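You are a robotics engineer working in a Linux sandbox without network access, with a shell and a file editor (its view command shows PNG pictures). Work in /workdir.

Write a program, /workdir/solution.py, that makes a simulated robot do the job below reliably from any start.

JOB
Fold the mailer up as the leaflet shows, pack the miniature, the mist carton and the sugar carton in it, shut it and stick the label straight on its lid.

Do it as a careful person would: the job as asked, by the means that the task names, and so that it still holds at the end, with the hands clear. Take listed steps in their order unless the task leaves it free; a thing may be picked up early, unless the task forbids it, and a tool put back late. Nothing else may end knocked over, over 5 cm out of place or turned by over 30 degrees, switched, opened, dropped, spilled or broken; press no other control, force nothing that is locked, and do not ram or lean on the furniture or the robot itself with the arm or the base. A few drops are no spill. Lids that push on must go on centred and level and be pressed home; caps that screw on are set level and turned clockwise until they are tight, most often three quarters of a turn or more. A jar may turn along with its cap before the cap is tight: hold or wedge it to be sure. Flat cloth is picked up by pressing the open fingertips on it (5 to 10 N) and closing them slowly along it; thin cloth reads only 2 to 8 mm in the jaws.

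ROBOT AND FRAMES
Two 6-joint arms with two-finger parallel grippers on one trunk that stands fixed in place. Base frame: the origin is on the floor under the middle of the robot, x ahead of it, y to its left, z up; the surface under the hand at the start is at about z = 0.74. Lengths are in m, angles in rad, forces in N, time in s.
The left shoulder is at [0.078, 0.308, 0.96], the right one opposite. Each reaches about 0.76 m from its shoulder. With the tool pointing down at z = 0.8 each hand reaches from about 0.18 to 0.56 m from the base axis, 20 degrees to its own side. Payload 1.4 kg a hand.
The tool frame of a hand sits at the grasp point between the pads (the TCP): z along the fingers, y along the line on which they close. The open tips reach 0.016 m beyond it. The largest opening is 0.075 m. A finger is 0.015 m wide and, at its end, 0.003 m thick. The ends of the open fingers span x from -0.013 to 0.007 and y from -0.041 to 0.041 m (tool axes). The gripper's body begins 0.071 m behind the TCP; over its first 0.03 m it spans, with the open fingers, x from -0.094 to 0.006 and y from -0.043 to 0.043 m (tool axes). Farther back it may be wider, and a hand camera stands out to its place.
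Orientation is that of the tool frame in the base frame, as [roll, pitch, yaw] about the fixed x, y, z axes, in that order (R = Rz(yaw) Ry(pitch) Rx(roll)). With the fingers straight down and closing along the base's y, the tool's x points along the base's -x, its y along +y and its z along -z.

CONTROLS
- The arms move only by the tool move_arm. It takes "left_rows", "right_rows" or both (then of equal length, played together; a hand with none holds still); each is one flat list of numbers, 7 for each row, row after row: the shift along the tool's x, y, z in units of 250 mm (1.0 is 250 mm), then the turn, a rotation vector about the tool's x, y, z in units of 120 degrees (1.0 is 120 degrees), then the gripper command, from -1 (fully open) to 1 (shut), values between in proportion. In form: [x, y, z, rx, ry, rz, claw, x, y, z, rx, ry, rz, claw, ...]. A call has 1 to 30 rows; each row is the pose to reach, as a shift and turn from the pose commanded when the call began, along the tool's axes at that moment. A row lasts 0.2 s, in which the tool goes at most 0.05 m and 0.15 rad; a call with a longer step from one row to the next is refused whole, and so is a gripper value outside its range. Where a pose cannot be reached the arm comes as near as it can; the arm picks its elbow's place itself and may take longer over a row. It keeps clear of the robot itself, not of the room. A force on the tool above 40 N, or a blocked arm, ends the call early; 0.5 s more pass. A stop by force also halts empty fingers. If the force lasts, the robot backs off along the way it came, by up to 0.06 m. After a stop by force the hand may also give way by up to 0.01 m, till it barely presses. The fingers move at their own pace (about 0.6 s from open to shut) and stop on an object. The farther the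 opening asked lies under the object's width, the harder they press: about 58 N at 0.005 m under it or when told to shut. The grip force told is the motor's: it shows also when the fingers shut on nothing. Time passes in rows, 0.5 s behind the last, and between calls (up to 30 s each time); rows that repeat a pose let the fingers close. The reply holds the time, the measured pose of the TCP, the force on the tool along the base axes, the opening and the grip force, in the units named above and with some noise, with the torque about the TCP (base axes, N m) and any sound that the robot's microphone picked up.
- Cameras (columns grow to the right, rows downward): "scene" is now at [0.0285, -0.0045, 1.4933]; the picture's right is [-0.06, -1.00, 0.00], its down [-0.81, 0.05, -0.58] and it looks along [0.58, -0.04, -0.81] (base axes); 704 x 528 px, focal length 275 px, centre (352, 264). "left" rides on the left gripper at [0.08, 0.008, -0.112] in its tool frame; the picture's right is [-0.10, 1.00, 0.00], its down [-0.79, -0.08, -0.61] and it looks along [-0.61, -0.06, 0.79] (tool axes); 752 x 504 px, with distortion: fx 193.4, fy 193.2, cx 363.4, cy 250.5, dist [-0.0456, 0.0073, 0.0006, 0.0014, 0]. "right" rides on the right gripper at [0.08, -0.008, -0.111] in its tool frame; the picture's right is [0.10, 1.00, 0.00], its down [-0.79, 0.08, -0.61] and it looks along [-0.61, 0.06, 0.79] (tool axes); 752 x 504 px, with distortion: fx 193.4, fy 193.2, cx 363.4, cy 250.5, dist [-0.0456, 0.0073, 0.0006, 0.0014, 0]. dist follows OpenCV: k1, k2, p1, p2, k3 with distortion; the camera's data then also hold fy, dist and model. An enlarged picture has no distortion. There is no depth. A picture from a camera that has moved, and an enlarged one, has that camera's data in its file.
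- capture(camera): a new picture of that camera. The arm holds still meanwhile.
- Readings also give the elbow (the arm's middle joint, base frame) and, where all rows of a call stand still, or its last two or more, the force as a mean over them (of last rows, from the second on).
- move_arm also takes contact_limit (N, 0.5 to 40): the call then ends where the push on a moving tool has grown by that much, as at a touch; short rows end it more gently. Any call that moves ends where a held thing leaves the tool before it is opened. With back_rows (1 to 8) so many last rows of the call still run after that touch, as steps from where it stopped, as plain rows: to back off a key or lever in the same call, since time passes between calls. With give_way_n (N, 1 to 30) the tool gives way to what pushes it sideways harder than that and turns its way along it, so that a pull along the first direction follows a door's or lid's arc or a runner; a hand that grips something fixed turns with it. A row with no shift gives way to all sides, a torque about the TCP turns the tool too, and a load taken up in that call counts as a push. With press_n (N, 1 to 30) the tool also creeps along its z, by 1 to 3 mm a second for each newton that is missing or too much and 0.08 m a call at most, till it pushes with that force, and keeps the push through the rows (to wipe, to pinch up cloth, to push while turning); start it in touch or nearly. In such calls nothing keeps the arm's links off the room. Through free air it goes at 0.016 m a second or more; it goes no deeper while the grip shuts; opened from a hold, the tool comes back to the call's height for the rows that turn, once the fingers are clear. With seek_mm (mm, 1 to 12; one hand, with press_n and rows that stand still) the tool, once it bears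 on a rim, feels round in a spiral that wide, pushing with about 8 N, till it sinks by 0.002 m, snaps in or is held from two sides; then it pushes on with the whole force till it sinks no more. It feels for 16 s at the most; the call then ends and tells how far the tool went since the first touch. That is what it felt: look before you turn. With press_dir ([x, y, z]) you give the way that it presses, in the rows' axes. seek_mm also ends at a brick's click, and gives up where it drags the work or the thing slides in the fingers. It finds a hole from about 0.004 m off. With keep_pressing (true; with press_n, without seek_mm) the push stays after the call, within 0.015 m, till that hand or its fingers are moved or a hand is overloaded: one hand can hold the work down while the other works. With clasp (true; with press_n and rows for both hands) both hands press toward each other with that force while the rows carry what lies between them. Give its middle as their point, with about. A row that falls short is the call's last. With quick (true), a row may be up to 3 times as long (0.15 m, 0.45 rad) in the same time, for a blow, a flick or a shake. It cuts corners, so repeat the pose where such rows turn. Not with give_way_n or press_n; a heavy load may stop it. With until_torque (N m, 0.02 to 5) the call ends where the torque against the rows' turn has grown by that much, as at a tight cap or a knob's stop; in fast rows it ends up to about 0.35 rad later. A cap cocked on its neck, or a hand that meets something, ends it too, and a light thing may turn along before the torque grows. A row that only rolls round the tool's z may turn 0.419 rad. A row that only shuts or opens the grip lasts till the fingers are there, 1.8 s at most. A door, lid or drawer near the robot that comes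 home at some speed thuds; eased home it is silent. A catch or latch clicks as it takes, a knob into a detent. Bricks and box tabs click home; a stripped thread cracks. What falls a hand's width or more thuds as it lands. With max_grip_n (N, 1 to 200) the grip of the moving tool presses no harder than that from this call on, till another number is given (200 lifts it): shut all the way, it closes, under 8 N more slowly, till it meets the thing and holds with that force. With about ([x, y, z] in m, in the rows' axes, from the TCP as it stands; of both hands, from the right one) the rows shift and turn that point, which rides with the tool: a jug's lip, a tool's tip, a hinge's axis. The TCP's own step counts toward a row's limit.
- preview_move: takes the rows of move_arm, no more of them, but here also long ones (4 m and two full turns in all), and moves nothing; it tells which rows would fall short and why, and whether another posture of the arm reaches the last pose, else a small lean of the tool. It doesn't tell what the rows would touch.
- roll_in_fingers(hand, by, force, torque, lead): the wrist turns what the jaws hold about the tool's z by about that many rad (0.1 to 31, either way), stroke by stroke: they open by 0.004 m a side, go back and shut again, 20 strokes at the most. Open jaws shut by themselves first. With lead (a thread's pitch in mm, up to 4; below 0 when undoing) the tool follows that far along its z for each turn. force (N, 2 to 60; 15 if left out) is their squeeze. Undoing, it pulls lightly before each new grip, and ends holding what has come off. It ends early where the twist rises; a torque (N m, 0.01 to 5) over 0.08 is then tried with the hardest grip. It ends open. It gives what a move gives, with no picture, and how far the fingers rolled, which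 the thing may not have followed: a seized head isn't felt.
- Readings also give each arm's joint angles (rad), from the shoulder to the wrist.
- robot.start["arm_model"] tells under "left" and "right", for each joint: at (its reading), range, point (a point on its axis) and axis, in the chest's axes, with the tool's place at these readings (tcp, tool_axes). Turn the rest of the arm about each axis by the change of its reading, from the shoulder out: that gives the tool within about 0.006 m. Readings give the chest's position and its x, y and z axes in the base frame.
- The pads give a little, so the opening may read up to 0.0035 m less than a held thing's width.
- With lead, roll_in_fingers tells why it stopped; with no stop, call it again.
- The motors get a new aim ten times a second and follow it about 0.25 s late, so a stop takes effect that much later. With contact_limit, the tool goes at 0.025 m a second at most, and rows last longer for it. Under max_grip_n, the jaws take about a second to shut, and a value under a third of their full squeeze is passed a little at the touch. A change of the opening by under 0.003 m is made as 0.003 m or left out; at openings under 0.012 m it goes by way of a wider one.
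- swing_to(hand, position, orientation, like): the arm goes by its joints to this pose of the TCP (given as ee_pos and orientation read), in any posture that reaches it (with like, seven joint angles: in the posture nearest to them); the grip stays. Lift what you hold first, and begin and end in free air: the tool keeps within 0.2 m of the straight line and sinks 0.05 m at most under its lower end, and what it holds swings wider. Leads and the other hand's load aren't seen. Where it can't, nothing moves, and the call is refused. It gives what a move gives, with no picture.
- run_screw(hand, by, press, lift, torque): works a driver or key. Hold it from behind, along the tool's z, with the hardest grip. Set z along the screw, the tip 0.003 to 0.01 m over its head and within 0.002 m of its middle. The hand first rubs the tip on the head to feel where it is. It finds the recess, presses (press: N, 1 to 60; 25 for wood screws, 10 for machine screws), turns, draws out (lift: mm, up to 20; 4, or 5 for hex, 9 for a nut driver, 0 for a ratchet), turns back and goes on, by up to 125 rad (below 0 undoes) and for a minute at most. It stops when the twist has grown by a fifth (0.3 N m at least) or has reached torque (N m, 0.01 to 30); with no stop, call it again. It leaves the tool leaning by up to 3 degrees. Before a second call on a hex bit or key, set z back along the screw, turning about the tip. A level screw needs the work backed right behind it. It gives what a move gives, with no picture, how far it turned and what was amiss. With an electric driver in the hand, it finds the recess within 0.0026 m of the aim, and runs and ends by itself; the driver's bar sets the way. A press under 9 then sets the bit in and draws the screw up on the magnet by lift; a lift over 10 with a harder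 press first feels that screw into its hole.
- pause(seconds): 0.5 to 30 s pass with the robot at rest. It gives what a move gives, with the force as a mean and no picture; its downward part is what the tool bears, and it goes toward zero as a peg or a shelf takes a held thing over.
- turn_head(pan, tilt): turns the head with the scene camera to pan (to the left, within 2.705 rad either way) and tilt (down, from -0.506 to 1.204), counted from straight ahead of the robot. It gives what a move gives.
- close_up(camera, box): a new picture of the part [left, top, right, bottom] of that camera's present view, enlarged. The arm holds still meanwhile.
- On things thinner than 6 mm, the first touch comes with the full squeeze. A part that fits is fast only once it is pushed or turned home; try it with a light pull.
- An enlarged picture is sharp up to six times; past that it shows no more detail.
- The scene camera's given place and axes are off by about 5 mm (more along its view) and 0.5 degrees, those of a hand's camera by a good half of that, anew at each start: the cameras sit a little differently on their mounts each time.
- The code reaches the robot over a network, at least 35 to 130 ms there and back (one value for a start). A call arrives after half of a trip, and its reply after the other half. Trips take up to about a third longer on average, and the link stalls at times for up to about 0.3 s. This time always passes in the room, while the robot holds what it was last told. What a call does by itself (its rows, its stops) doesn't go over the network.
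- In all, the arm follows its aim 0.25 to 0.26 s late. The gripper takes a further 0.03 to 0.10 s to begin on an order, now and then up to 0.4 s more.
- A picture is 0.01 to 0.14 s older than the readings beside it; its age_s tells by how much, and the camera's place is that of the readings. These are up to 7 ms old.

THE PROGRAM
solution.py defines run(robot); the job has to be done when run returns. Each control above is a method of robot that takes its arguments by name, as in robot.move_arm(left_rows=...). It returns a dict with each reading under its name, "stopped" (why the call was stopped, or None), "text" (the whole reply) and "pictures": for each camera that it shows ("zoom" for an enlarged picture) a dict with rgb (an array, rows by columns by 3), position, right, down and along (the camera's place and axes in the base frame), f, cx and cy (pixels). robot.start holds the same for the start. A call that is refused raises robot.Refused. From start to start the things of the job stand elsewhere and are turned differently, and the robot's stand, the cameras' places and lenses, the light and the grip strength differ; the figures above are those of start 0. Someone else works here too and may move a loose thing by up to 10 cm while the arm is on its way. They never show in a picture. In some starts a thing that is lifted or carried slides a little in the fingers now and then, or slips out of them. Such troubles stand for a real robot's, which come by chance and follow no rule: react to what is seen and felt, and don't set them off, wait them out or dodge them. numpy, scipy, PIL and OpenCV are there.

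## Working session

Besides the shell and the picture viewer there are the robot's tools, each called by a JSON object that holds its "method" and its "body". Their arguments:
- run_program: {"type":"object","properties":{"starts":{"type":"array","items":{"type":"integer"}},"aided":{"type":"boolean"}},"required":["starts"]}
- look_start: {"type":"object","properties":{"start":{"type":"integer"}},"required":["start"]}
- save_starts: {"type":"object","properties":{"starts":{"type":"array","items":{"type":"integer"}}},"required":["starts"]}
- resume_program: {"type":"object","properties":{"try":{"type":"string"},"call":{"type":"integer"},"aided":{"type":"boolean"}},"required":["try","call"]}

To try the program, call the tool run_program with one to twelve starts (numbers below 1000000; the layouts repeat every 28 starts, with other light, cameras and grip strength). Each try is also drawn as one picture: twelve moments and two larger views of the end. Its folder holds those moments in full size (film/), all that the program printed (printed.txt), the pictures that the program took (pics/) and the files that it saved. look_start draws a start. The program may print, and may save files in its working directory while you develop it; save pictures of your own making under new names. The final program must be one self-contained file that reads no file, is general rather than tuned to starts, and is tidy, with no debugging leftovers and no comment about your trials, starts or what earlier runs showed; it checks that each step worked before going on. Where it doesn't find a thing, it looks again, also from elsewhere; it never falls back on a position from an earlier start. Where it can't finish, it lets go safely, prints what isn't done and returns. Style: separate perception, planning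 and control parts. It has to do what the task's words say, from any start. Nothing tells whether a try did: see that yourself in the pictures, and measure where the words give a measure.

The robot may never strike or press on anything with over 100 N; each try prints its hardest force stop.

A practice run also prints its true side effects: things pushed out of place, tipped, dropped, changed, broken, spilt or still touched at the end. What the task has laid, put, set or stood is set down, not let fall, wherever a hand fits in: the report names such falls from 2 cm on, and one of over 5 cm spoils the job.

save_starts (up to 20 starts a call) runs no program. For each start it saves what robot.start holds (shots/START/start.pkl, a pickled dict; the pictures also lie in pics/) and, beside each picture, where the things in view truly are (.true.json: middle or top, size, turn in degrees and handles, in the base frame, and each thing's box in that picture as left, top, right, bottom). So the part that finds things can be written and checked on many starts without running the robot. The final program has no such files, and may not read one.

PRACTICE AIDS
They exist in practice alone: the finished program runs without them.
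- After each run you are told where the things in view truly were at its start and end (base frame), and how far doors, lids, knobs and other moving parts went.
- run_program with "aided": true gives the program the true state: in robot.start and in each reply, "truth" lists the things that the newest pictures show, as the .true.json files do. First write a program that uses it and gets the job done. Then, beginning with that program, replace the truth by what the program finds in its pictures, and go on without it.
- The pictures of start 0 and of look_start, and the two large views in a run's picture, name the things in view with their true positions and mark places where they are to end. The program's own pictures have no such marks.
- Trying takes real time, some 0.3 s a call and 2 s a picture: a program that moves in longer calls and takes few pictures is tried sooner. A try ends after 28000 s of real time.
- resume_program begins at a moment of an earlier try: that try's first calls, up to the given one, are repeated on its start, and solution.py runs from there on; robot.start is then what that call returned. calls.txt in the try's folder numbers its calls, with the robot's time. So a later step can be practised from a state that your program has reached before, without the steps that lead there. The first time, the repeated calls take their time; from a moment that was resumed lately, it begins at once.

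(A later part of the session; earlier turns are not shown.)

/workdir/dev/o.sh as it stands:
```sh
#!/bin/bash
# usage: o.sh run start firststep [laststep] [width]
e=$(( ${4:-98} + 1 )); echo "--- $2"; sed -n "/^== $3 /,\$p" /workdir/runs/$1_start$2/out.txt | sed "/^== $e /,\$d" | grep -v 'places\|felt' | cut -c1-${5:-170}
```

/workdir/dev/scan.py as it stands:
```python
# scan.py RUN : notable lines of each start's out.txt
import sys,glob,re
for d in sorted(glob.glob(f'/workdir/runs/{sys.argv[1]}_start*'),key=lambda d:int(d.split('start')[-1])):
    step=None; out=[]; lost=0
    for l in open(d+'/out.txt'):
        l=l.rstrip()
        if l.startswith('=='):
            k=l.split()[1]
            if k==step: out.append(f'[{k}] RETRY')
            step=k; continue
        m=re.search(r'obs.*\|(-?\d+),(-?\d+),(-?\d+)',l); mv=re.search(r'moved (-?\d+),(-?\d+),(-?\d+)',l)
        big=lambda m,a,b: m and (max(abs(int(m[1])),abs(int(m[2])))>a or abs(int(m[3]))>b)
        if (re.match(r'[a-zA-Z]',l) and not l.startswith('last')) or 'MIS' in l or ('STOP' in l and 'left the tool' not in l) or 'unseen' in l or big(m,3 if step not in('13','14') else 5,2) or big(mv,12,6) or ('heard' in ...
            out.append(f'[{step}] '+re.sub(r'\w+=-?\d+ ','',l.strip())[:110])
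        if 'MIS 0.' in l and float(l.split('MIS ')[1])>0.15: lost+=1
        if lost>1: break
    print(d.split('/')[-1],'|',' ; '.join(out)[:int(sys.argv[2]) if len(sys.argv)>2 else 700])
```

{"method": "run_program", "body": {"starts": [7,8,17,10,2,31,33,34,37,39,40,43], "aided": true}}

```text
start 7: the program ran to its end; ended at 1218 s after 1096 calls; force stops 0; side effects: none; picture: runs/076_start7/film.png
truly, at the start (base frame, m): mailer middle [0.372, -0.094, 0.742], turned -81.0 degrees; miniature middle [0.467, 0.265, 0.75], turned 126.0 degrees; mailer inside top [0.376, -0.094, 0.743], turned -81.0 degrees; mist carton middle [0.535, 0.118, 0.748], turned -36.0 degrees; sugar carton middle [0.367, 0.403, 0.748], turned -176.0 degrees; label middle [0.418, -0.403, 0.815], turned -61.0 degrees; label feeder middle [0.462, -0.379, 0.777], turned -61.0 degrees; mailer right inner wall middle [0.403, -0.292, 0.742], turned to -0.0 degrees (shut 90.0, open 0.0); mailer right wall top middle [0.397, -0.256, 0.742], turned to -0.0 degrees (shut 90.0, open 0.0); mailer right front ear middle [0.312, -0.215, 0.742], turned to -0.0 degrees (shut 90.0, open 0.0); mailer right outer wall middle [0.392, -0.22, 0.742], turned to 0.1 degrees (shut 90.0, open 0.0); mailer right back ear middle [0.467, -0.192, 0.741], turned to 0.0 degrees (shut 90.0, open 0.0); mailer front wall middle [0.294, -0.106, 0.742], turned to -0.0 degrees (shut 90.0, open 0.0)
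truly, at the end (base frame, m): mailer middle [0.404, 0.01, 0.741], turned -74.0 degrees; mailer inside top [0.408, 0.011, 0.743], turned -74.0 degrees; sugar carton middle [0.404, 0.01, 0.788], turned 106.0 degrees; label middle [0.399, 0.005, 0.808], turned -77.0 degrees; label feeder middle [0.462, -0.379, 0.777], turned -61.0 degrees
truly, parts that move: mailer right inner wall turns from 90 (shut) to 0 (open) degrees: -0 at the start, -0 to 108.8 on the way, 97.3 at the end; mailer right wall top turns from 90 (shut) to 0 (open) degrees: -0 at the start, -0.1 to 98.8 on the way, 82 at the end; mailer right front ear turns from 90 (shut) to 0 (open) degrees: -0 at the start, -27.3 to 155 on the way, 89.4 at the end; mailer right outer wall turns from 90 (shut) to 0 (open) degrees: 0.1 at the start, -0 to 90 on the way, 89.6 at the end; mailer right back ear turns from 90 (shut) to 0 (open) degrees: 0 at the start, 0 to 163.5 on the way, 89.4 at the end; mailer front wall turns from 90 (shut) to 0 (open) degrees: -0 at the start, -0 to 146.3 on the way, 89.2 at the end; mailer left outer wall turns from 90 (shut) to 0 (open) degrees: 0 at the start, -4.8 to 90.4 on the way, 89.6 at the end; mailer left wall top turns from 90 (shut) to 0 (open) degrees: -0 at the start, -0.2 to 98.7 on the way, 94.7 at the end
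last state 1096 t 1217.6

start 8: the program ran to its end; ended at 525 s after 584 calls; force stops 0; side effects: none; picture: runs/076_start8/film.png
truly, at the start (base frame, m): mailer middle [0.329, -0.158, 0.741], turned -113.0 degrees; miniature middle [0.333, 0.326, 0.75], turned -147.0 degrees; mailer inside top [0.333, -0.16, 0.743], turned -113.0 degrees; mist carton middle [0.526, -0.019, 0.748], turned 43.0 degrees; sugar carton middle [0.511, 0.215, 0.748], turned -66.0 degrees; label middle [0.478, -0.415, 0.815], turned -77.0 degrees; mailer front wall middle [0.256, -0.127, 0.741], turned to 0.0 degrees (shut 90.0, open 0.0); mailer back wall middle [0.403, -0.189, 0.741], turned to -0.0 degrees (shut 90.0, open 0.0); mailer left front ear middle [0.3, -0.026, 0.741], turned to -0.0 degrees (shut 90.0, open 0.0); mailer right front ear middle [0.214, -0.229, 0.741], turned to -0.0 degrees (shut 90.0, open 0.0); mailer left outer wall middle [0.379, -0.041, 0.741], turned to -0.0 degrees (shut 90.0, open 0.0); mailer right outer wall middle [0.28, -0.275, 0.741], turned to -0.0 degrees (shut 90.0, open 0.0); mailer left back ear middle [0.445, -0.087, 0.741], turned to 0.0 degrees (shut 90.0, open 0.0); mailer right back ear middle [0.358, -0.29, 0.741], turned to 0.0 degrees (shut 90.0, open 0.0); mailer left wall top middle [0.394, -0.007, 0.741], turned to -0.0 degrees (shut 90.0, open 0.0); mailer right wall top middle [0.265, -0.309, 0.741], turned to -0.0 degrees (shut 90.0, open 0.0)
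truly, at the end (base frame, m): mailer middle [0.379, -0.046, 0.742], turned -91.0 degrees; miniature middle [0.333, 0.326, 0.75], turned -147.0 degrees; mailer inside top [0.383, -0.046, 0.743], turned -91.0 degrees; mist carton middle [0.494, 0.351, 0.748], turned 30.0 degrees; sugar carton middle [0.511, 0.215, 0.748], turned -66.0 degrees; label middle [0.478, -0.415, 0.815], turned -77.0 degrees; label feeder middle [0.527, -0.404, 0.777], turned -77.0 degrees; mailer right inner wall middle [0.376, -0.246, 0.742], turned to 0.0 degrees (shut 90.0, open 0.0); mailer right wall top middle [0.377, -0.21, 0.742], turned to -0.0 degrees (shut 90.0, open 0.0)
truly, parts that move: mailer front wall turns from 90 (shut) to 0 (open) degrees: 0 at the start, 0 to 1.5 on the way, -0 at the end; mailer back wall turns from 90 (shut) to 0 (open) degrees: -0 at the start, -0 to -0 on the way, 0 at the end; mailer left front ear turns from 90 (shut) to 0 (open) degrees: -0 at the start, -0 to 93 on the way, 46.9 at the end; mailer right front ear turns from 90 (shut) to 0 (open) degrees: -0 at the start, -0 to -0 on the way, 0 at the end; mailer left outer wall turns from 90 (shut) to 0 (open) degrees: -0 at the start, -0 to -0 on the way, 0 at the end; mailer right outer wall turns from 90 (shut) to 0 (open) degrees: -0 at the start, -0 to -0 on the way, 0 at the end; mailer left back ear turns from 90 (shut) to 0 (open) degrees: 0 at the start, 0 to 158 on the way, 93.1 at the end; mailer right back ear turns from 90 (shut) to 0 (open) degrees: 0 at the start, 0 to 0 on the way, 0 at the end
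END: the front wall is not done
last state 584 t 525.3

start 17: the program ran to its end; ended at 1173 s after 1103 calls; force stops 0; side effects: none; picture: runs/076_start17/film.png
truly, at the start (base frame, m): mailer middle [0.29, -0.065, 0.741], turned -95.0 degrees; miniature middle [0.416, 0.206, 0.75], turned -114.0 degrees; mailer inside top [0.294, -0.065, 0.743], turned -95.0 degrees; mist carton middle [0.286, 0.259, 0.748], turned -9.0 degrees; sugar carton middle [0.22, 0.12, 0.748], turned 94.0 degrees; label middle [0.299, -0.44, 0.815], turned -81.0 degrees; mailer left inner wall middle [0.307, 0.134, 0.741], turned to -0.0 degrees (shut 90.0, open 0.0); mailer left wall top middle [0.304, 0.099, 0.741], turned to -0.0 degrees (shut 90.0, open 0.0); mailer left outer wall middle [0.301, 0.062, 0.741], turned to -0.0 degrees (shut 90.0, open 0.0); mailer left back ear middle [0.378, 0.038, 0.741], turned to 0.0 degrees (shut 90.0, open 0.0); mailer left lid wing middle [0.456, 0.028, 0.741], turned to 0.0 degrees (shut 90.0, open 0.0); mailer left front ear middle [0.222, 0.052, 0.741], turned to -0.0 degrees (shut 90.0, open 0.0); mailer right outer wall middle [0.279, -0.191, 0.741], turned to -0.0 degrees (shut 90.0, open 0.0); mailer right back ear middle [0.359, -0.181, 0.741], turned to 0.0 degrees (shut 90.0, open 0.0); mailer right wall top middle [0.276, -0.228, 0.741], turned to -0.0 degrees (shut 90.0, open 0.0); mailer right front ear middle [0.203, -0.168, 0.741], turned to -0.0 degrees (shut 90.0, open 0.0)
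truly, at the end (base frame, m): mailer middle [0.405, -0.014, 0.741], turned -81.0 degrees; sugar carton middle [0.407, 0.005, 0.788], turned 102.0 degrees; label middle [0.403, -0.02, 0.808], turned -81.0 degrees; label feeder middle [0.348, -0.432, 0.777], turned -81.0 degrees
truly, parts that move: mailer left inner wall turns from 90 (shut) to 0 (open) degrees: -0 at the start, -0 to 110 on the way, 85.3 at the end; mailer left wall top turns from 90 (shut) to 0 (open) degrees: -0 at the start, -0.2 to 98.6 on the way, 94.1 at the end; mailer left outer wall turns from 90 (shut) to 0 (open) degrees: -0 at the start, -5.3 to 90.4 on the way, 89.6 at the end; mailer left back ear turns from 90 (shut) to 0 (open) degrees: 0 at the start, 0 to 164.6 on the way, 89.4 at the end; mailer left lid wing turns from 90 (shut) to 0 (open) degrees: 0 at the start, -1.5 to 172 on the way, 100.2 at the end; mailer left front ear turns from 90 (shut) to 0 (open) degrees: -0 at the start, -27.9 to 153.3 on the way, 89.4 at the end; mailer right outer wall turns from 90 (shut) to 0 (open) degrees: -0 at the start, -0.1 to 90 on the way, 89.6 at the end; mailer right back ear turns from 90 (shut) to 0 (open) degrees: 0 at the start, 0 to 170.2 on the way, 89.4 at the end
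last state 1103 t 1173.1

start 10: the program ran to its end; ended at 1072 s after 1004 calls; force stops 0; side effects: none; picture: runs/076_start10/film.png
truly, at the start (base frame, m): mailer middle [0.439, -0.134, 0.741], turned -78.0 degrees; miniature middle [0.385, 0.201, 0.75], turned 15.0 degrees; mailer inside top [0.443, -0.133, 0.743], turned -78.0 degrees; mist carton middle [0.488, 0.098, 0.748], turned -52.0 degrees; sugar carton middle [0.575, 0.228, 0.748], turned 60.0 degrees; label middle [0.611, -0.446, 0.815], turned -118.0 degrees; mailer right front ear middle [0.385, -0.258, 0.741], turned to -0.0 degrees (shut 90.0, open 0.0); mailer front wall middle [0.361, -0.151, 0.741], turned to 0.0 degrees (shut 90.0, open 0.0); mailer left inner wall middle [0.398, 0.061, 0.741], turned to -0.0 degrees (shut 90.0, open 0.0); mailer left wall top middle [0.406, 0.026, 0.741], turned to -0.0 degrees (shut 90.0, open 0.0); mailer right outer wall middle [0.465, -0.258, 0.741], turned to -0.0 degrees (shut 90.0, open 0.0); mailer left front ear middle [0.34, -0.042, 0.741], turned to -0.0 degrees (shut 90.0, open 0.0); mailer left outer wall middle [0.413, -0.01, 0.741], turned to -0.0 degrees (shut 90.0, open 0.0); mailer right wall top middle [0.473, -0.294, 0.741], turned to -0.0 degrees (shut 90.0, open 0.0); mailer right inner wall middle [0.48, -0.33, 0.741], turned to -0.0 degrees (shut 90.0, open 0.0); mailer right back ear middle [0.539, -0.226, 0.741], turned to 0.0 degrees (shut 90.0, open 0.0)
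truly, at the end (base frame, m): mailer middle [0.428, -0.058, 0.741], turned -80.0 degrees; sugar carton middle [0.424, -0.056, 0.788], turned 99.0 degrees; label middle [0.611, -0.446, 0.815], turned -118.0 degrees
truly, parts that move: mailer right front ear turns from 90 (shut) to 0 (open) degrees: -0 at the start, -30.5 to 152.8 on the way, 89.4 at the end; mailer front wall turns from 90 (shut) to 0 (open) degrees: 0 at the start, 0 to 147.7 on the way, 89.2 at the end; mailer left inner wall turns from 90 (shut) to 0 (open) degrees: -0 at the start, -0 to 110.2 on the way, 84.7 at the end; mailer left wall top turns from 90 (shut) to 0 (open) degrees: -0 at the start, -0.2 to 98.8 on the way, 94.7 at the end; mailer right outer wall turns from 90 (shut) to 0 (open) degrees: -0 at the start, -0 to 90.3 on the way, 89.6 at the end; mailer left front ear turns from 90 (shut) to 0 (open) degrees: -0 at the start, -30.6 to 153.4 on the way, 89.4 at the end; mailer left outer wall turns from 90 (shut) to 0 (open) degrees: -0 at the start, -6.1 to 90.4 on the way, 89.6 at the end; mailer right wall top turns from 90 (shut) to 0 (open) degrees: -0 at the start, -0.1 to 99.2 on the way, 81.9 at the end
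END: the label is not done
last state 1004 t 1071.7

start 2: the program ran to its end; ended at 1287 s after 1108 calls; force stops 0; side effects: none; picture: runs/076_start2/film.png
truly, at the start (base frame, m): mailer middle [0.399, -0.023, 0.741], turned -119.0 degrees; miniature middle [0.423, 0.415, 0.75], turned -161.0 degrees; mailer inside top [0.402, -0.025, 0.743], turned -119.0 degrees; mist carton middle [0.423, 0.266, 0.748], turned -130.0 degrees; sugar carton middle [0.566, 0.301, 0.748], turned -48.0 degrees; label middle [0.473, -0.344, 0.815], turned -83.0 degrees; mailer right outer wall middle [0.336, -0.134, 0.741], turned to -0.0 degrees (shut 90.0, open 0.0); mailer right front ear middle [0.276, -0.081, 0.741], turned to -0.0 degrees (shut 90.0, open 0.0); mailer right wall top middle [0.318, -0.166, 0.741], turned to -0.0 degrees (shut 90.0, open 0.0); mailer right inner wall middle [0.3, -0.197, 0.741], turned to -0.0 degrees (shut 90.0, open 0.0); mailer front wall middle [0.329, 0.016, 0.741], turned to 0.0 degrees (shut 90.0, open 0.0); mailer right back ear middle [0.413, -0.158, 0.741], turned to 0.0 degrees (shut 90.0, open 0.0); mailer back wall middle [0.469, -0.063, 0.741], turned to -0.0 degrees (shut 90.0, open 0.0); mailer right lid wing middle [0.483, -0.193, 0.741], turned to 0.0 degrees (shut 90.0, open 0.0); mailer left front ear middle [0.385, 0.111, 0.741], turned to -0.0 degrees (shut 90.0, open 0.0); mailer lid middle [0.537, -0.101, 0.741], turned to -0.0 degrees (shut 90.0, open 0.0)
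truly, at the end (base frame, m): mailer middle [0.421, -0.018, 0.741], turned -83.0 degrees; sugar carton middle [0.417, -0.014, 0.788], turned -85.0 degrees; label middle [0.417, -0.02, 0.808], turned -83.0 degrees; label feeder middle [0.523, -0.339, 0.777], turned -83.0 degrees
truly, parts that move: mailer right outer wall turns from 90 (shut) to 0 (open) degrees: -0 at the start, -0 to 90 on the way, 89.6 at the end; mailer right front ear turns from 90 (shut) to 0 (open) degrees: -0 at the start, -33.4 to 156.2 on the way, 89.4 at the end; mailer right wall top turns from 90 (shut) to 0 (open) degrees: -0 at the start, -0.1 to 98.2 on the way, 82.2 at the end; mailer right inner wall turns from 90 (shut) to 0 (open) degrees: -0 at the start, -0 to 110.3 on the way, 97.1 at the end; mailer front wall turns from 90 (shut) to 0 (open) degrees: 0 at the start, 0 to 148.4 on the way, 89.2 at the end; mailer right back ear turns from 90 (shut) to 0 (open) degrees: 0 at the start, 0 to 160.8 on the way, 89.4 at the end; mailer back wall turns from 90 (shut) to 0 (open) degrees: -0 at the start, -0 to 91.1 on the way, 91.1 at the end; mailer right lid wing turns from 90 (shut) to 0 (open) degrees: 0 at the start, 0 to 172 on the way, 100.5 at the end
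last state 1108 t 1287.0

start 31: the program ran to its end; ended at 1180 s after 1034 calls; force stops 0; side effects: none; picture: runs/076_start31/film.png
truly, at the start (base frame, m): mailer middle [0.383, -0.1, 0.741], turned -86.0 degrees; miniature middle [0.369, 0.195, 0.75], turned 48.0 degrees; mailer inside top [0.387, -0.1, 0.743], turned -86.0 degrees; mist carton middle [0.461, 0.336, 0.748], turned 161.0 degrees; sugar carton middle [0.491, 0.13, 0.748], turned -75.0 degrees; label middle [0.389, -0.462, 0.815], turned -103.0 degrees; mailer right front ear middle [0.313, -0.216, 0.741], turned to -0.0 degrees (shut 90.0, open 0.0); mailer right outer wall middle [0.393, -0.227, 0.741], turned to -0.0 degrees (shut 90.0, open 0.0); mailer front wall middle [0.303, -0.106, 0.741], turned to 0.0 degrees (shut 90.0, open 0.0); mailer right wall top middle [0.395, -0.263, 0.741], turned to -0.0 degrees (shut 90.0, open 0.0); mailer right back ear middle [0.47, -0.204, 0.741], turned to 0.0 degrees (shut 90.0, open 0.0); mailer left inner wall middle [0.368, 0.099, 0.741], turned to -0.0 degrees (shut 90.0, open 0.0); mailer back wall middle [0.463, -0.094, 0.741], turned to -0.0 degrees (shut 90.0, open 0.0); mailer right inner wall middle [0.398, -0.299, 0.741], turned to -0.0 degrees (shut 90.0, open 0.0); mailer left wall top middle [0.37, 0.063, 0.741], turned to -0.0 degrees (shut 90.0, open 0.0); mailer left outer wall middle [0.373, 0.027, 0.741], turned to -0.0 degrees (shut 90.0, open 0.0)
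truly, at the end (base frame, m): mailer middle [0.423, -0.024, 0.741], turned -81.0 degrees; mist carton middle [0.417, -0.022, 0.771], turned 96.0 degrees; sugar carton middle [0.417, -0.024, 0.788], turned -85.0 degrees; label middle [0.421, -0.022, 0.808], turned -82.0 degrees; label feeder middle [0.438, -0.474, 0.777], turned -103.0 degrees
truly, parts that move: mailer right front ear turns from 90 (shut) to 0 (open) degrees: -0 at the start, -29.5 to 154 on the way, 89.4 at the end; mailer right outer wall turns from 90 (shut) to 0 (open) degrees: -0 at the start, -0 to 90 on the way, 89.6 at the end; mailer front wall turns from 90 (shut) to 0 (open) degrees: 0 at the start, 0 to 147.5 on the way, 89.2 at the end; mailer right wall top turns from 90 (shut) to 0 (open) degrees: -0 at the start, -0.1 to 98.4 on the way, 82.6 at the end; mailer right back ear turns from 90 (shut) to 0 (open) degrees: 0 at the start, 0 to 161.2 on the way, 89.4 at the end; mailer left inner wall turns from 90 (shut) to 0 (open) degrees: -0 at the start, -0 to 110 on the way, 84.7 at the end; mailer back wall turns from 90 (shut) to 0 (open) degrees: -0 at the start, -0 to 91.2 on the way, 91.1 at the end; mailer right inner wall turns from 90 (shut) to 0 (open) degrees: -0 at the start, -0 to 110.3 on the way, 96.7 at the end
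last state 1034 t 1179.4

start 33: the program ran to its end; ended at 1162 s after 1005 calls; force stops 0; side effects: none; picture: runs/076_start33/film.png
truly, at the start (base frame, m): mailer middle [0.425, -0.045, 0.741], turned -96.0 degrees; miniature middle [0.374, 0.265, 0.75], turned -5.0 degrees; mailer inside top [0.429, -0.046, 0.743], turned -96.0 degrees; mist carton middle [0.59, 0.196, 0.748], turned -11.0 degrees; sugar carton middle [0.428, 0.373, 0.748], turned 153.0 degrees; label middle [0.407, -0.37, 0.815], turned -101.0 degrees; mailer left inner wall middle [0.444, 0.154, 0.741], turned to -0.0 degrees (shut 90.0, open 0.0); mailer left front ear middle [0.358, 0.072, 0.741], turned to -0.0 degrees (shut 90.0, open 0.0); mailer left wall top middle [0.441, 0.118, 0.741], turned to -0.0 degrees (shut 90.0, open 0.0); mailer left outer wall middle [0.437, 0.081, 0.741], turned to -0.0 degrees (shut 90.0, open 0.0); label feeder middle [0.456, -0.38, 0.777], turned -101.0 degrees; mailer left back ear middle [0.514, 0.057, 0.741], turned to 0.0 degrees (shut 90.0, open 0.0); mailer right inner wall middle [0.405, -0.244, 0.741], turned to -0.0 degrees (shut 90.0, open 0.0); mailer front wall middle [0.345, -0.037, 0.741], turned to 0.0 degrees (shut 90.0, open 0.0); mailer right wall top middle [0.409, -0.208, 0.741], turned to -0.0 degrees (shut 90.0, open 0.0); mailer left lid wing middle [0.592, 0.045, 0.741], turned to 0.0 degrees (shut 90.0, open 0.0)
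truly, at the end (base frame, m): mailer middle [0.434, -0.02, 0.741], turned -84.0 degrees; miniature middle [0.431, -0.025, 0.753], turned -85.0 degrees; mist carton middle [0.431, -0.022, 0.771], turned -86.0 degrees; sugar carton middle [0.431, -0.023, 0.788], turned 94.0 degrees; label middle [0.431, -0.021, 0.808], turned -84.0 degrees; label feeder middle [0.456, -0.38, 0.777], turned -101.0 degrees
truly, parts that move: mailer left inner wall turns from 90 (shut) to 0 (open) degrees: -0 at the start, -0 to 107.4 on the way, 84.6 at the end; mailer left front ear turns from 90 (shut) to 0 (open) degrees: -0 at the start, -27.9 to 155.3 on the way, 89.4 at the end; mailer left wall top turns from 90 (shut) to 0 (open) degrees: -0 at the start, -0.1 to 98.4 on the way, 94.7 at the end; mailer left outer wall turns from 90 (shut) to 0 (open) degrees: -0 at the start, -6.3 to 90.4 on the way, 89.6 at the end; mailer left back ear turns from 90 (shut) to 0 (open) degrees: 0 at the start, 0 to 162.8 on the way, 89.4 at the end; mailer right inner wall turns from 90 (shut) to 0 (open) degrees: -0 at the start, -0 to 110.3 on the way, 97.1 at the end; mailer front wall turns from 90 (shut) to 0 (open) degrees: 0 at the start, 0 to 146.5 on the way, 89.2 at the end; mailer right wall top turns from 90 (shut) to 0 (open) degrees: -0 at the start, -0.1 to 99.3 on the way, 82.2 at the end
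last state 1005 t 1161.9

start 34: the program ran to its end; ended at 1161 s after 1068 calls; force stops 0; side effects: none; picture: runs/076_start34/film.png
truly, at the start (base frame, m): mailer middle [0.391, 0.004, 0.741], turned -79.0 degrees; miniature middle [0.311, 0.311, 0.75], turned 66.0 degrees; mailer inside top [0.394, 0.005, 0.743], turned -79.0 degrees; mist carton middle [0.449, 0.299, 0.748], turned 33.0 degrees; sugar carton middle [0.46, 0.407, 0.748], turned -5.0 degrees; label middle [0.321, -0.308, 0.815], turned -105.0 degrees; label feeder middle [0.369, -0.321, 0.777], turned -105.0 degrees; mailer left inner wall middle [0.352, 0.2, 0.741], turned to -0.0 degrees (shut 90.0, open 0.0); mailer left wall top middle [0.359, 0.165, 0.741], turned to -0.0 degrees (shut 90.0, open 0.0); mailer left outer wall middle [0.366, 0.129, 0.741], turned to -0.0 degrees (shut 90.0, open 0.0); mailer right inner wall middle [0.429, -0.192, 0.741], turned to -0.0 degrees (shut 90.0, open 0.0); mailer left front ear middle [0.293, 0.097, 0.741], turned to -0.0 degrees (shut 90.0, open 0.0); mailer left back ear middle [0.446, 0.127, 0.741], turned to 0.0 degrees (shut 90.0, open 0.0); mailer right wall top middle [0.422, -0.157, 0.741], turned to -0.0 degrees (shut 90.0, open 0.0); mailer right front ear middle [0.335, -0.119, 0.741], turned to -0.0 degrees (shut 90.0, open 0.0); mailer right outer wall middle [0.415, -0.121, 0.741], turned to -0.0 degrees (shut 90.0, open 0.0)
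truly, at the end (base frame, m): mailer middle [0.41, 0.0, 0.741], turned -78.0 degrees; mailer inside top [0.413, 0.001, 0.743], turned -78.0 degrees; sugar carton middle [0.406, 0.002, 0.788], turned -80.0 degrees; label middle [0.406, -0.002, 0.808], turned -77.0 degrees; label feeder middle [0.369, -0.321, 0.777], turned -105.0 degrees
truly, parts that move: mailer left inner wall turns from 90 (shut) to 0 (open) degrees: -0 at the start, -0 to 110.2 on the way, 96.4 at the end; mailer left wall top turns from 90 (shut) to 0 (open) degrees: -0 at the start, -0.2 to 97.7 on the way, 82.9 at the end; mailer left outer wall turns from 90 (shut) to 0 (open) degrees: -0 at the start, -3.7 to 90.4 on the way, 89.6 at the end; mailer right inner wall turns from 90 (shut) to 0 (open) degrees: -0 at the start, -0 to 110.3 on the way, 97.2 at the end; mailer left front ear turns from 90 (shut) to 0 (open) degrees: -0 at the start, -26.4 to 153.8 on the way, 89.7 at the end; mailer left back ear turns from 90 (shut) to 0 (open) degrees: 0 at the start, 0 to 161.9 on the way, 90 at the end; mailer right wall top turns from 90 (shut) to 0 (open) degrees: -0 at the start, -0.1 to 99.2 on the way, 82.1 at the end; mailer right front ear turns from 90 (shut) to 0 (open) degrees: -0 at the start, -26.3 to 156 on the way, 89.4 at the end
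last state 1068 t 1160.6

start 37: the program ran to its end; ended at 1084 s after 1002 calls; force stops 0; side effects: none; picture: runs/076_start37/film.png
truly, at the start (base frame, m): mailer middle [0.407, -0.098, 0.741], turned -96.0 degrees; miniature middle [0.366, 0.369, 0.75], turned 95.0 degrees; mailer inside top [0.411, -0.098, 0.743], turned -96.0 degrees; mist carton middle [0.528, 0.111, 0.748], turned 109.0 degrees; sugar carton middle [0.615, 0.227, 0.748], turned 146.0 degrees; label middle [0.493, -0.399, 0.815], turned -69.0 degrees; mailer right inner wall middle [0.386, -0.296, 0.741], turned to -0.0 degrees (shut 90.0, open 0.0); mailer right wall top middle [0.39, -0.26, 0.741], turned to -0.0 degrees (shut 90.0, open 0.0); label feeder middle [0.54, -0.381, 0.777], turned -69.0 degrees; mailer right front ear middle [0.317, -0.199, 0.741], turned to -0.0 degrees (shut 90.0, open 0.0); mailer right outer wall middle [0.394, -0.224, 0.741], turned to -0.0 degrees (shut 90.0, open 0.0); mailer right back ear middle [0.473, -0.215, 0.741], turned to 0.0 degrees (shut 90.0, open 0.0); mailer right lid wing middle [0.552, -0.219, 0.741], turned to 0.0 degrees (shut 90.0, open 0.0); mailer front wall middle [0.327, -0.089, 0.741], turned to -0.0 degrees (shut 90.0, open 0.0)
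truly, at the end (base frame, m): mailer middle [0.422, -0.007, 0.741], turned -85.0 degrees; sugar carton middle [0.419, -0.003, 0.788], turned 96.0 degrees; label middle [0.42, -0.012, 0.808], turned -87.0 degrees; label feeder middle [0.54, -0.381, 0.777], turned -69.0 degrees
truly, parts that move: mailer right inner wall turns from 90 (shut) to 0 (open) degrees: -0 at the start, -0 to 109 on the way, 97.8 at the end; mailer right wall top turns from 90 (shut) to 0 (open) degrees: -0 at the start, -0.1 to 99.2 on the way, 81.5 at the end; mailer right front ear turns from 90 (shut) to 0 (open) degrees: -0 at the start, -27.9 to 155.4 on the way, 89.4 at the end; mailer right outer wall turns from 90 (shut) to 0 (open) degrees: -0 at the start, -0 to 90.3 on the way, 89.6 at the end; mailer right back ear turns from 90 (shut) to 0 (open) degrees: 0 at the start, 0 to 167 on the way, 89.4 at the end; mailer right lid wing turns from 90 (shut) to 0 (open) degrees: 0 at the start, 0 to 172 on the way, 100.3 at the end; mailer front wall turns from 90 (shut) to 0 (open) degrees: -0 at the start, -0 to 147.1 on the way, 89.2 at the end; mailer left outer wall turns from 90 (shut) to 0 (open) degrees: -0 at the start, -5.8 to 90.3 on the way, 89.6 at the end
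last state 1002 t 1084.2

start 39: the program ran to its end; ended at 6 s after 13 calls; force stops 0; side effects: none; picture: runs/076_start39/film.png
truly, at the start (base frame, m): mailer middle [0.357, -0.059, 0.741], turned 57.0 degrees; miniature middle [0.247, 0.242, 0.75], turned 112.0 degrees; mailer inside top [0.354, -0.057, 0.743], turned 57.0 degrees; mist carton middle [0.348, 0.162, 0.748], turned -57.0 degrees; sugar carton middle [0.371, 0.279, 0.748], turned -129.0 degrees; label middle [0.27, -0.424, 0.815], turned -57.0 degrees; mailer left outer wall middle [0.288, -0.166, 0.741], turned to -0.0 degrees (shut 90.0, open 0.0); mailer left back ear middle [0.231, -0.109, 0.741], turned to 0.0 degrees (shut 90.0, open 0.0); mailer left wall top middle [0.268, -0.197, 0.741], turned to -0.0 degrees (shut 90.0, open 0.0); mailer left front ear middle [0.363, -0.194, 0.741], turned to -0.0 degrees (shut 90.0, open 0.0); mailer left inner wall middle [0.248, -0.227, 0.741], turned to -0.0 degrees (shut 90.0, open 0.0); mailer back wall middle [0.29, -0.015, 0.741], turned to -0.0 degrees (shut 90.0, open 0.0); mailer front wall middle [0.424, -0.103, 0.741], turned to -0.0 degrees (shut 90.0, open 0.0); mailer right lid wing middle [0.283, 0.116, 0.741], turned to 0.0 degrees (shut 90.0, open 0.0); mailer left lid wing middle [0.167, -0.063, 0.741], turned to 0.0 degrees (shut 90.0, open 0.0); mailer lid middle [0.224, 0.027, 0.741], turned to -0.0 degrees (shut 90.0, open 0.0)
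truly, at the end (base frame, m): mailer middle [0.357, -0.059, 0.741], turned 57.0 degrees; miniature middle [0.247, 0.242, 0.75], turned 112.0 degrees; mailer inside top [0.354, -0.057, 0.743], turned 57.0 degrees; mist carton middle [0.348, 0.162, 0.748], turned -57.0 degrees; sugar carton middle [0.371, 0.279, 0.748], turned -129.0 degrees; label middle [0.27, -0.424, 0.815], turned -57.0 degrees; label feeder middle [0.312, -0.396, 0.777], turned -57.0 degrees; mailer left inner wall middle [0.248, -0.227, 0.741], turned to -0.0 degrees (shut 90.0, open 0.0); mailer left wall top middle [0.268, -0.197, 0.741], turned to -0.0 degrees (shut 90.0, open 0.0); mailer left front ear middle [0.363, -0.194, 0.741], turned to -0.0 degrees (shut 90.0, open 0.0); mailer left outer wall middle [0.288, -0.166, 0.741], turned to -0.0 degrees (shut 90.0, open 0.0)
truly, parts that move: mailer left outer wall turns from 90 (shut) to 0 (open) degrees: -0 at the start, -0 to -0 on the way, -0 at the end; mailer left back ear turns from 90 (shut) to 0 (open) degrees: 0 at the start, 0 to 0 on the way, 0 at the end; mailer left wall top turns from 90 (shut) to 0 (open) degrees: -0 at the start, -0 to -0 on the way, -0 at the end; mailer left front ear turns from 90 (shut) to 0 (open) degrees: -0 at the start, -0 to -0 on the way, -0 at the end; mailer left inner wall turns from 90 (shut) to 0 (open) degrees: -0 at the start, -0 to -0 on the way, -0 at the end; mailer back wall turns from 90 (shut) to 0 (open) degrees: -0 at the start, -0 to -0 on the way, -0 at the end; mailer front wall turns from 90 (shut) to 0 (open) degrees: -0 at the start, -0 to -0 on the way, -0 at the end; mailer right lid wing turns from 90 (shut) to 0 (open) degrees: 0 at the start, 0 to 0 on the way, 0 at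 the end
END: the miniature is not in sight
last state 13 t 4.2

start 40: the program ran to its end; ended at 1285 s after 1094 calls; force stops 0; side effects: none; picture: runs/076_start40/film.png
truly, at the start (base frame, m): mailer middle [0.431, -0.013, 0.741], turned -156.0 degrees; miniature middle [0.331, 0.285, 0.75], turned 52.0 degrees; mailer inside top [0.432, -0.017, 0.743], turned -156.0 degrees; mist carton middle [0.57, 0.23, 0.748], turned -79.0 degrees; sugar carton middle [0.447, 0.347, 0.748], turned 77.0 degrees; label middle [0.322, -0.432, 0.815], turned -67.0 degrees; label feeder middle [0.368, -0.412, 0.777], turned -67.0 degrees; mailer right lid wing middle [0.397, -0.2, 0.741], turned to 0.0 degrees (shut 90.0, open 0.0); mailer right back ear middle [0.362, -0.129, 0.741], turned to 0.0 degrees (shut 90.0, open 0.0); mailer tuck flap middle [0.525, -0.227, 0.741], turned to -0.0 degrees (shut 90.0, open 0.0); mailer right inner wall middle [0.248, -0.094, 0.741], turned to -0.0 degrees (shut 90.0, open 0.0); mailer lid middle [0.495, -0.158, 0.741], turned to -0.0 degrees (shut 90.0, open 0.0); mailer right wall top middle [0.281, -0.079, 0.741], turned to -0.0 degrees (shut 90.0, open 0.0); mailer right outer wall middle [0.315, -0.064, 0.741], turned to -0.0 degrees (shut 90.0, open 0.0)
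truly, at the end (base frame, m): sugar carton middle [0.399, 0.009, 0.788], turned 97.0 degrees; label middle [0.399, 0.003, 0.808], turned -83.0 degrees; label feeder middle [0.368, -0.412, 0.777], turned -67.0 degrees
truly, parts that move: mailer right lid wing turns from 90 (shut) to 0 (open) degrees: 0 at the start, 0 to 172 on the way, 102.9 at the end; mailer right back ear turns from 90 (shut) to 0 (open) degrees: 0 at the start, 0 to 166.8 on the way, 89.4 at the end; mailer tuck flap turns from 90 (shut) to 0 (open) degrees: -0 at the start, -3.3 to 114.8 on the way, 88.1 at the end; mailer right inner wall turns from 90 (shut) to 0 (open) degrees: -0 at the start, -0 to 110.4 on the way, 98 at the end; mailer lid turns from 90 (shut) to 0 (open) degrees: -0 at the start, -44.6 to 91.5 on the way, 91.5 at the end; mailer right wall top turns from 90 (shut) to 0 (open) degrees: -0 at the start, -0.1 to 98.8 on the way, 81.3 at the end; mailer right outer wall turns from 90 (shut) to 0 (open) degrees: -0 at the start, -0 to 90 on the way, 89.6 at the end; mailer front wall turns from 90 (shut) to 0 (open) degrees: -0 at the start, -0 to 147.1 on the way, 89.2 at the end
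last state 1094 t 1284.7

start 43: the program ran to its end; ended at 1104 s after 1004 calls; force stops 0; side effects: none; picture: runs/076_start43/film.png
truly, at the start (base frame, m): mailer middle [0.467, -0.038, 0.741], turned -80.0 degrees; miniature middle [0.458, 0.294, 0.75], turned -175.0 degrees; mailer inside top [0.471, -0.037, 0.743], turned -80.0 degrees; mist carton middle [0.582, 0.298, 0.748], turned 65.0 degrees; sugar carton middle [0.638, 0.41, 0.748], turned -8.0 degrees; label middle [0.384, -0.379, 0.815], turned -93.0 degrees; mailer front wall middle [0.388, -0.052, 0.741], turned to 0.0 degrees (shut 90.0, open 0.0); mailer right front ear middle [0.409, -0.16, 0.741], turned to -0.0 degrees (shut 90.0, open 0.0); mailer left front ear middle [0.37, 0.057, 0.741], turned to -0.0 degrees (shut 90.0, open 0.0); mailer right outer wall middle [0.489, -0.163, 0.741], turned to -0.0 degrees (shut 90.0, open 0.0); mailer right wall top middle [0.495, -0.199, 0.741], turned to -0.0 degrees (shut 90.0, open 0.0); mailer left outer wall middle [0.444, 0.087, 0.741], turned to -0.0 degrees (shut 90.0, open 0.0); mailer right inner wall middle [0.502, -0.235, 0.741], turned to -0.0 degrees (shut 90.0, open 0.0); mailer left wall top middle [0.438, 0.123, 0.741], turned to -0.0 degrees (shut 90.0, open 0.0); mailer back wall middle [0.546, -0.024, 0.741], turned to -0.0 degrees (shut 90.0, open 0.0); mailer right back ear middle [0.563, -0.133, 0.741], turned to 0.0 degrees (shut 90.0, open 0.0)
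truly, at the end (base frame, m): sugar carton middle [0.426, -0.016, 0.788], turned -89.0 degrees; label middle [0.426, -0.024, 0.808], turned -88.0 degrees; label feeder middle [0.434, -0.381, 0.777], turned -93.0 degrees
truly, parts that move: mailer front wall turns from 90 (shut) to 0 (open) degrees: 0 at the start, 0 to 145.5 on the way, 89.2 at the end; mailer right front ear turns from 90 (shut) to 0 (open) degrees: -0 at the start, -24.9 to 153.6 on the way, 89.4 at the end; mailer left front ear turns from 90 (shut) to 0 (open) degrees: -0 at the start, -25.1 to 152 on the way, 89.4 at the end; mailer right outer wall turns from 90 (shut) to 0 (open) degrees: -0 at the start, -0 to 90.3 on the way, 89.6 at the end; mailer right wall top turns from 90 (shut) to 0 (open) degrees: -0 at the start, -0.1 to 99.2 on the way, 81.6 at the end; mailer left outer wall turns from 90 (shut) to 0 (open) degrees: -0 at the start, -6.5 to 90.2 on the way, 89.6 at the end; mailer right inner wall turns from 90 (shut) to 0 (open) degrees: -0 at the start, -0 to 110.2 on the way, 97.7 at the end; mailer left wall top turns from 90 (shut) to 0 (open) degrees: -0 at the start, -0.1 to 98.2 on the way, 94.7 at the end
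last state 1004 t 1104.1
```

```bash
cd /workdir; python3 dev/scan.py 076 900; dev/o.sh 076 8 1 1 150 | head -60; dev/o.sh 076 10 14
```

```text
076_start2 | [13] 1057 obs moved -7,8,7
076_start7 | [13] 1039 obs moved -6,9,7
076_start8 | [0] 129 obs moved 13,4,-2 ; [1] the front wall: the finger does not get under the ear ; [1] RETRY ; [1] RETRY ; [1] END: the front wall is not done
076_start10 | [14] the label: the right hand cannot reach [ 0.463 -0.423  0.844] ; [14] RETRY ; [14] the label: the right hand cannot reach [ 0.463 -0.423  0.844] ; [14] RETRY ; [14] the label: the right hand cannot reach [ 0.463 -0.423  0.844] ; [14] END: the label is not done
076_start17 | [9] #785 heard: thud ; [9] packing the sugar carton: the carton has slipped out of the fingers ; [9] RETRY ; [9] 859 obs moved 15,-4,-3 ; [13] 1050 obs moved -8,11,8
076_start31 | [13] 981 obs moved -5,10,7
076_start33 | 
076_start34 | 
076_start37 | 
076_start39 | [None] END: the miniature is not in sight
076_start40 | [0] 133 obs moved -10,-2,-10 ; [13] 1039 obs moved -7,9,7
076_start43 | 
--- 8
== 1 the front wall state210 t=223
 226 edge L(e -4,-3,-1 L -6,-0,-2 w40) 
   lag/extra  2/1.5 -4/0.8 -1/1.3 -4/0.8
 235 lifted L(e -6,-3,1 L -6,1,-0 w40) feL=42 
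 238 ear set L(e -1,-2,1 L 0,1,2 w40) feL=17 
 249 under L(e 6,-3,-1 L -7,-0,-4 w31) 
the front wall: the finger does not get under the ear
 260 obs feL~0
 267 obs F~0
== 1 the front wall state267 t=270
 270 obs feL~0
 273 obs feL~0
#283 slid 5/5 to [ 0.378 -0.04 ] -90
 284 park |3,4,-1
 287 park |3,4,-1
 306 edge L(e -5,-2,1 L -6,-0,-3 w40) 
   lag/extra  -4/-0.8 -3/-0.6 -3/0.1 -8/0.1
 315 lifted L(e -16,-0,0 L -3,1,1 w39) feL=59 
 318 obs feL=27  feL~0
 329 edge L(e -8,0,1 L -7,-0,-2 w40) feL=20 
   lag/extra  -8/-1.0 -12/0.1 -13/1.5 -16/1.8
 338 lifted L(e -31,6,1 L -1,0,2 w39) feL=81 
 341 obs feL=40  feL~0
 352 edge L(e -37,6,8 L -2,0,-1 w39) feL=70 
   lag/extra  -8/2.3 -16/2.5 -21/2.1 -23/1.0
 361 lifted L(e -36,8,6 L -1,0,1 w39) feL=93 
 364 obs feL=48  feL~0
 365 ear set L(e 0,-1,-1 L 0,1,1 w39) 
 376 under L(e 1,-2,-0 L -2,-0,-1 w30) feL=68 
 381 33 L(e -0,1,18 L -2,1,-3 w0) 
 385 wall set L(e 0,1,0 L 2,-0,0 w30) feL=48 
 398 behind L(e -5,19,15 L -1,2,0 w30) 
   lag/extra  -25/-1.0 -16/-1.0 -14/-1.0 -13/-1.0 -17/-1.0 -14/-1.0 -12/-1.0 -9/-1.0 -5/-1.0 -4/-1.0 -4/-1.0 -5/-1.0
 423 over L(e 7,-4,-8 L -1,2,-3 w30) 
 437 obs F~1
== 1 the front wall state437 t=411
 453 edge L(e -32,5,6 L -2,0,-1 w40) feL=63 
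   lag/extra  -11/0.8 -14/1.2 -17/1.2 -18/0.9
 462 lifted L(e -31,7,3 L -1,0,1 w40) feL=81 
 465 obs feL=47  feL~0
 476 edge L(e -38,6,8 L -2,0,-1 w40) feL=69 
   lag/extra  -10/1.7 -15/2.3 -22/1.6 -23/0.8
 485 lifted L(e -36,8,5 L -1,0,1 w40) feL=91 
 488 obs feL=47  feL~0
 499 edge L(e -38,7,8 L -2,0,-1 w40) feL=69 
   lag/extra  -9/2.0 -16/2.6 -22/1.9 -22/1.2
 508 lifted L(e -36,8,5 L -1,0,1 w40) feL=91 
 511 obs feL=47  feL~0
 512 ear set L(e -0,-1,-0 L 0,1,1 w40) 
 523 under L(e 2,-1,-0 L -4,-0,-2 w31) feL=66 
 528 33 L(e -0,1,16 L -2,1,-3 w0) 
 532 wall set L(e 0,0,-1 L 2,0,1 w30) feL=47 
 545 behind L(e -9,21,17 L -1,2,0 w30) 
   lag/extra  -22/-1.0 -15/-1.0 -12/-1.0 -13/-1.0 -17/-1.0 -15/-1.0 -12/-1.0 -9/-1.0 -5/-1.0 -5/-1.0 -3/-1.0 -5/-1.0
 570 over L(e 6,-3,-8 L -1,2,-3 w30) 
 584 obs F~1
END: the front wall is not done
last state 584 t 525.3
--- 10
== 14 the label state961 t=1030
 964 obs wL~90
 967 obs wL~90 wR~90
#977 slid 8/8 to [ 0.428 -0.06 ] -80
 978 park |3,3,-0
 983 park |3,3,-0
the label: the right hand cannot reach [ 0.463 -0.423  0.844]
#992 label None
== 14 the label state992 t=1069
the label: the right hand cannot reach [ 0.463 -0.423  0.844]
#998 label None
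== 14 the label state998 t=1070
the label: the right hand cannot reach [ 0.463 -0.423  0.844]
#1004 label None
END: the label is not done
last state 1004 t 1071.7
```

```bash
cd /workdir && for d in runs/07[56]_start*; do echo -n "${d:5} "; sed -n '/^== 1 /,/^== 2 /p' $d/out.txt | grep -m5 'lifted\|ear set\| under\| 33 \|wall set' | sed 's/^ [0-9]* //; s/lifted L([^)]*)/l/; s/ear set L([^)]*)/s/; s/wall set L([^)]*)/ws/; s/33 L([^)]*)/33/' | tr '\n' ' '; echo; done; cat src/42_cartons.py | sed -n '/def label_stroke/,$p'
```

```text
075_start0 l feL=35  s feL=13  under L(e 2,0,0 L -4,0,-3 w29)  33 F=28 feL=35 oL=-8 iL=3 |-2,1,-1 t2 ws F=13 feL=17 oL=0 iL=0  
075_start1 l feL=34  s feL=13  under L(e 1,-1,-1 L -2,1,-1 w31)  33 F=30 feL=35 oL=-4  ws F=14 feL=18 oL=0  
075_start10 l feL=33  s feL=12  under L(e 1,1,0 L -3,1,-2 w30)  33 F=31 feL=35 oL=-6 |-1,2,-1 t2 ws F=14 feL=18 oL=0  
075_start13 l feL=36  s feL=14  under L(e -0,-2,-1 L -0,-0,-0 w31)  33 F=31 feL=35 oL=-3  ws F=14 feL=17 oL=0  
075_start14 l feL=34  s feL=12  under L(e 1,-1,0 L -2,0,-2 w31)  33 F=32 feL=35 oL=-5 |-2,2,-2 ws F=15 feL=18 oL=0 |-2,2,-2 
075_start17 l feL=32  s feL=12  under L(e 1,-0,0 L -3,0,-2 w31)  33 F=30 feL=36 oL=-4  ws F=14 feL=18 oL=0  
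075_start2 l feL=35  s feL=13  under L(e 0,-3,0 L -2,1,-1 w30)  33 F=33 feL=34 oL=-4  ws F=15 feL=17 oL=0  
075_start4 l feL=33  s feL=12  under L(e 3,-0,0 L -4,0,-3 w31)  33 F=32 feL=36 oL=-6 iL=3 |0,2,-0 t2 ws F=15 feL=18 oL=0  
075_start7 l feL=29  s feL=9  under L(e 4,2,0 L -6,0,-3 w30)  33 F=31 feL=36 oL=-5  ws F=14 feL=18 oL=0  
075_start8 l feL=37  s feL=14  under L(e 2,-2,-0 L -3,-0,-2 w30)  33 F=32 feL=35 oL=-4  ws F=15 feL=16 oL=0  
076_start10 l feL=33  s feL=12  under L(e 0,2,0 L -3,-0,-2 w30) feL=15  33 F=31 feL=35 oL=-5  ws F=15 feL=18 oL=0  
076_start17 l feL=32  s feL=11  under L(e 1,1,0 L -2,0,-2 w31)  33 F=30 feL=36 oL=-3  ws F=14 feL=18 oL=0  
076_start2 l feL=31  s feL=11  under L(e 1,-0,0 L -2,-0,-2 w31)  33 F=31 feL=35 oL=-4  ws F=15 feL=18 oL=0  
076_start31 l feL=32  s feL=11  under L(e 2,2,0 L -4,0,-2 w31)  33 F=31 feL=36 oL=-4  ws F=15 feL=18 oL=0  
076_start33 l feL=34  s feL=13  under L(e 2,-1,0 L -4,1,-2 w30)  33 F=32 feL=35 oL=-5  ws F=15 feL=18 oL=0  
076_start34 l feL=33  s feL=12  under L(e 1,-2,0 L -2,0,-1 w31)  33 F=32 feL=34 oL=-4  ws F=15 feL=17 oL=0  
076_start37 l feL=38  s feL=14  under L(e -1,0,0 L -1,0,-1 w30)  33 F=30 feL=35 oL=-6 iL=3 |-3,1,-1 t2 ws F=14 feL=16 oL=0 |-3,1,-1 
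076_start39 
076_start40 l feL=29  s feL=9  under L(e 3,2,1 L -4,0,-3 w31) feL=13  33 F=32 feL=35 oL=-4  ws F=15 feL=17 oL=0  
076_start43 l feL=33  s feL=12  under L(e 1,1,1 L -2,0,-2 w30) feL=14  33 F=31 feL=35 oL=-6 iL=3 |-1,1,-1 t2 ws F=14 feL=18 oL=0 iL=0  
076_start7 l feL=32  s feL=11  under L(e 2,2,0 L -4,-0,-2 w30)  33 F=31 feL=36 oL=-5  ws F=14 feL=18 oL=0  
076_start8 l feL=42  s feL=17  under L(e 6,-3,-1 L -7,-0,-4 w31)  the front wall: the finger does not get under the ear l feL=59  
def label_stroke(tilt, skew):
    """In the label's frame: down before its free end, under it, up, shut and off the feeder."""
    return [at_label(y, z, tilt, width, skew) for y, z, width in (
        (-40, 20, 30), (-37, -8.4, 30), (-26, -8.4, 30), (-24.5, 0, 20), (-20.3, 7, 8), (-20.3, 7, 0), (-20.3, 7, 0), (-20.3, 40, 0), (-25, 70, 0))]


def take_label(job):
    job.locate_label()
    job.table.feeder = feeder_under(job.label)
    hand, stroke = job.hands[1].within(job.label), label_stroke(job.tilt, job.skew)
    hand.reach(stroke[0].shifted(0.025 * UP))
    hand.go(*stroke[:2], speed=0.1)
    hand.settle()
    hand.go(*stroke[2:-1], speed=0.03, max_grip_n=200)
    hand.go(stroke[-1], speed=0.05)
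    job.held['right'] = Block(Frame(vec(0, 0, TIP)), mm(66, 4, LABEL_OUT))


def lay_label(hand, helper):
    """Touch the lid with the label's far end, lay it down from there, hold it with the other hand and press it all over."""
    def laying(angle, width=0., back=0.):
        return at_label(34 - LABEL_OUT * cos(angle) - back, 69.5 + LABEL_OUT * sin(angle), 62, width, hand.job.skew).carried(straighten)

    straighten = Frame()
    hand.hover(laying(28).shifted(0.03 * UP))
    offset = hand.job.label_offset(Frame(mm(0, 34, 99.5), rx(-28)) @ Frame(mm(0, -33, 0)))
    if abs(offset.yaw) > 3 or abs(offset.p[0]) > 0.006:
        straighten = Frame(offset.p * (1, 0, 0), offset.R).inverse()
    hand.go(laying(28).shifted(0.012 * UP), speed=0.05)
    hand.settle()
    hand.go(*map(laying, (28, 20, 12, 7)), speed=0.03)
    hand.job.held.clear()
    helper.reach(on_shut_lid(60, 22, 40))
    helper.go(on_shut_lid(0, 22, 15))
    helper.go(on_shut_lid(0, 22), on_shut_lid(0, 22, 0, 4), speed=0.04)
    hand.go(laying(7, 10), laying(6, 10, 25), speed=0.03)
    hand.go(laying(6, 10, 25).shifted(mm(60, 0, 50)))
    hand.park()
    dab = (14, 0), (5, 0), (0, 0), (0, 4), (0, 4), (4, 0), (14, 0)
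    helper.go(*(on_shut_lid(x, y, *touch) for y, x in product((22, 0, -22), (0, 15, -15)) for touch in dab), speed=0.06)
    helper.lift_off()
```

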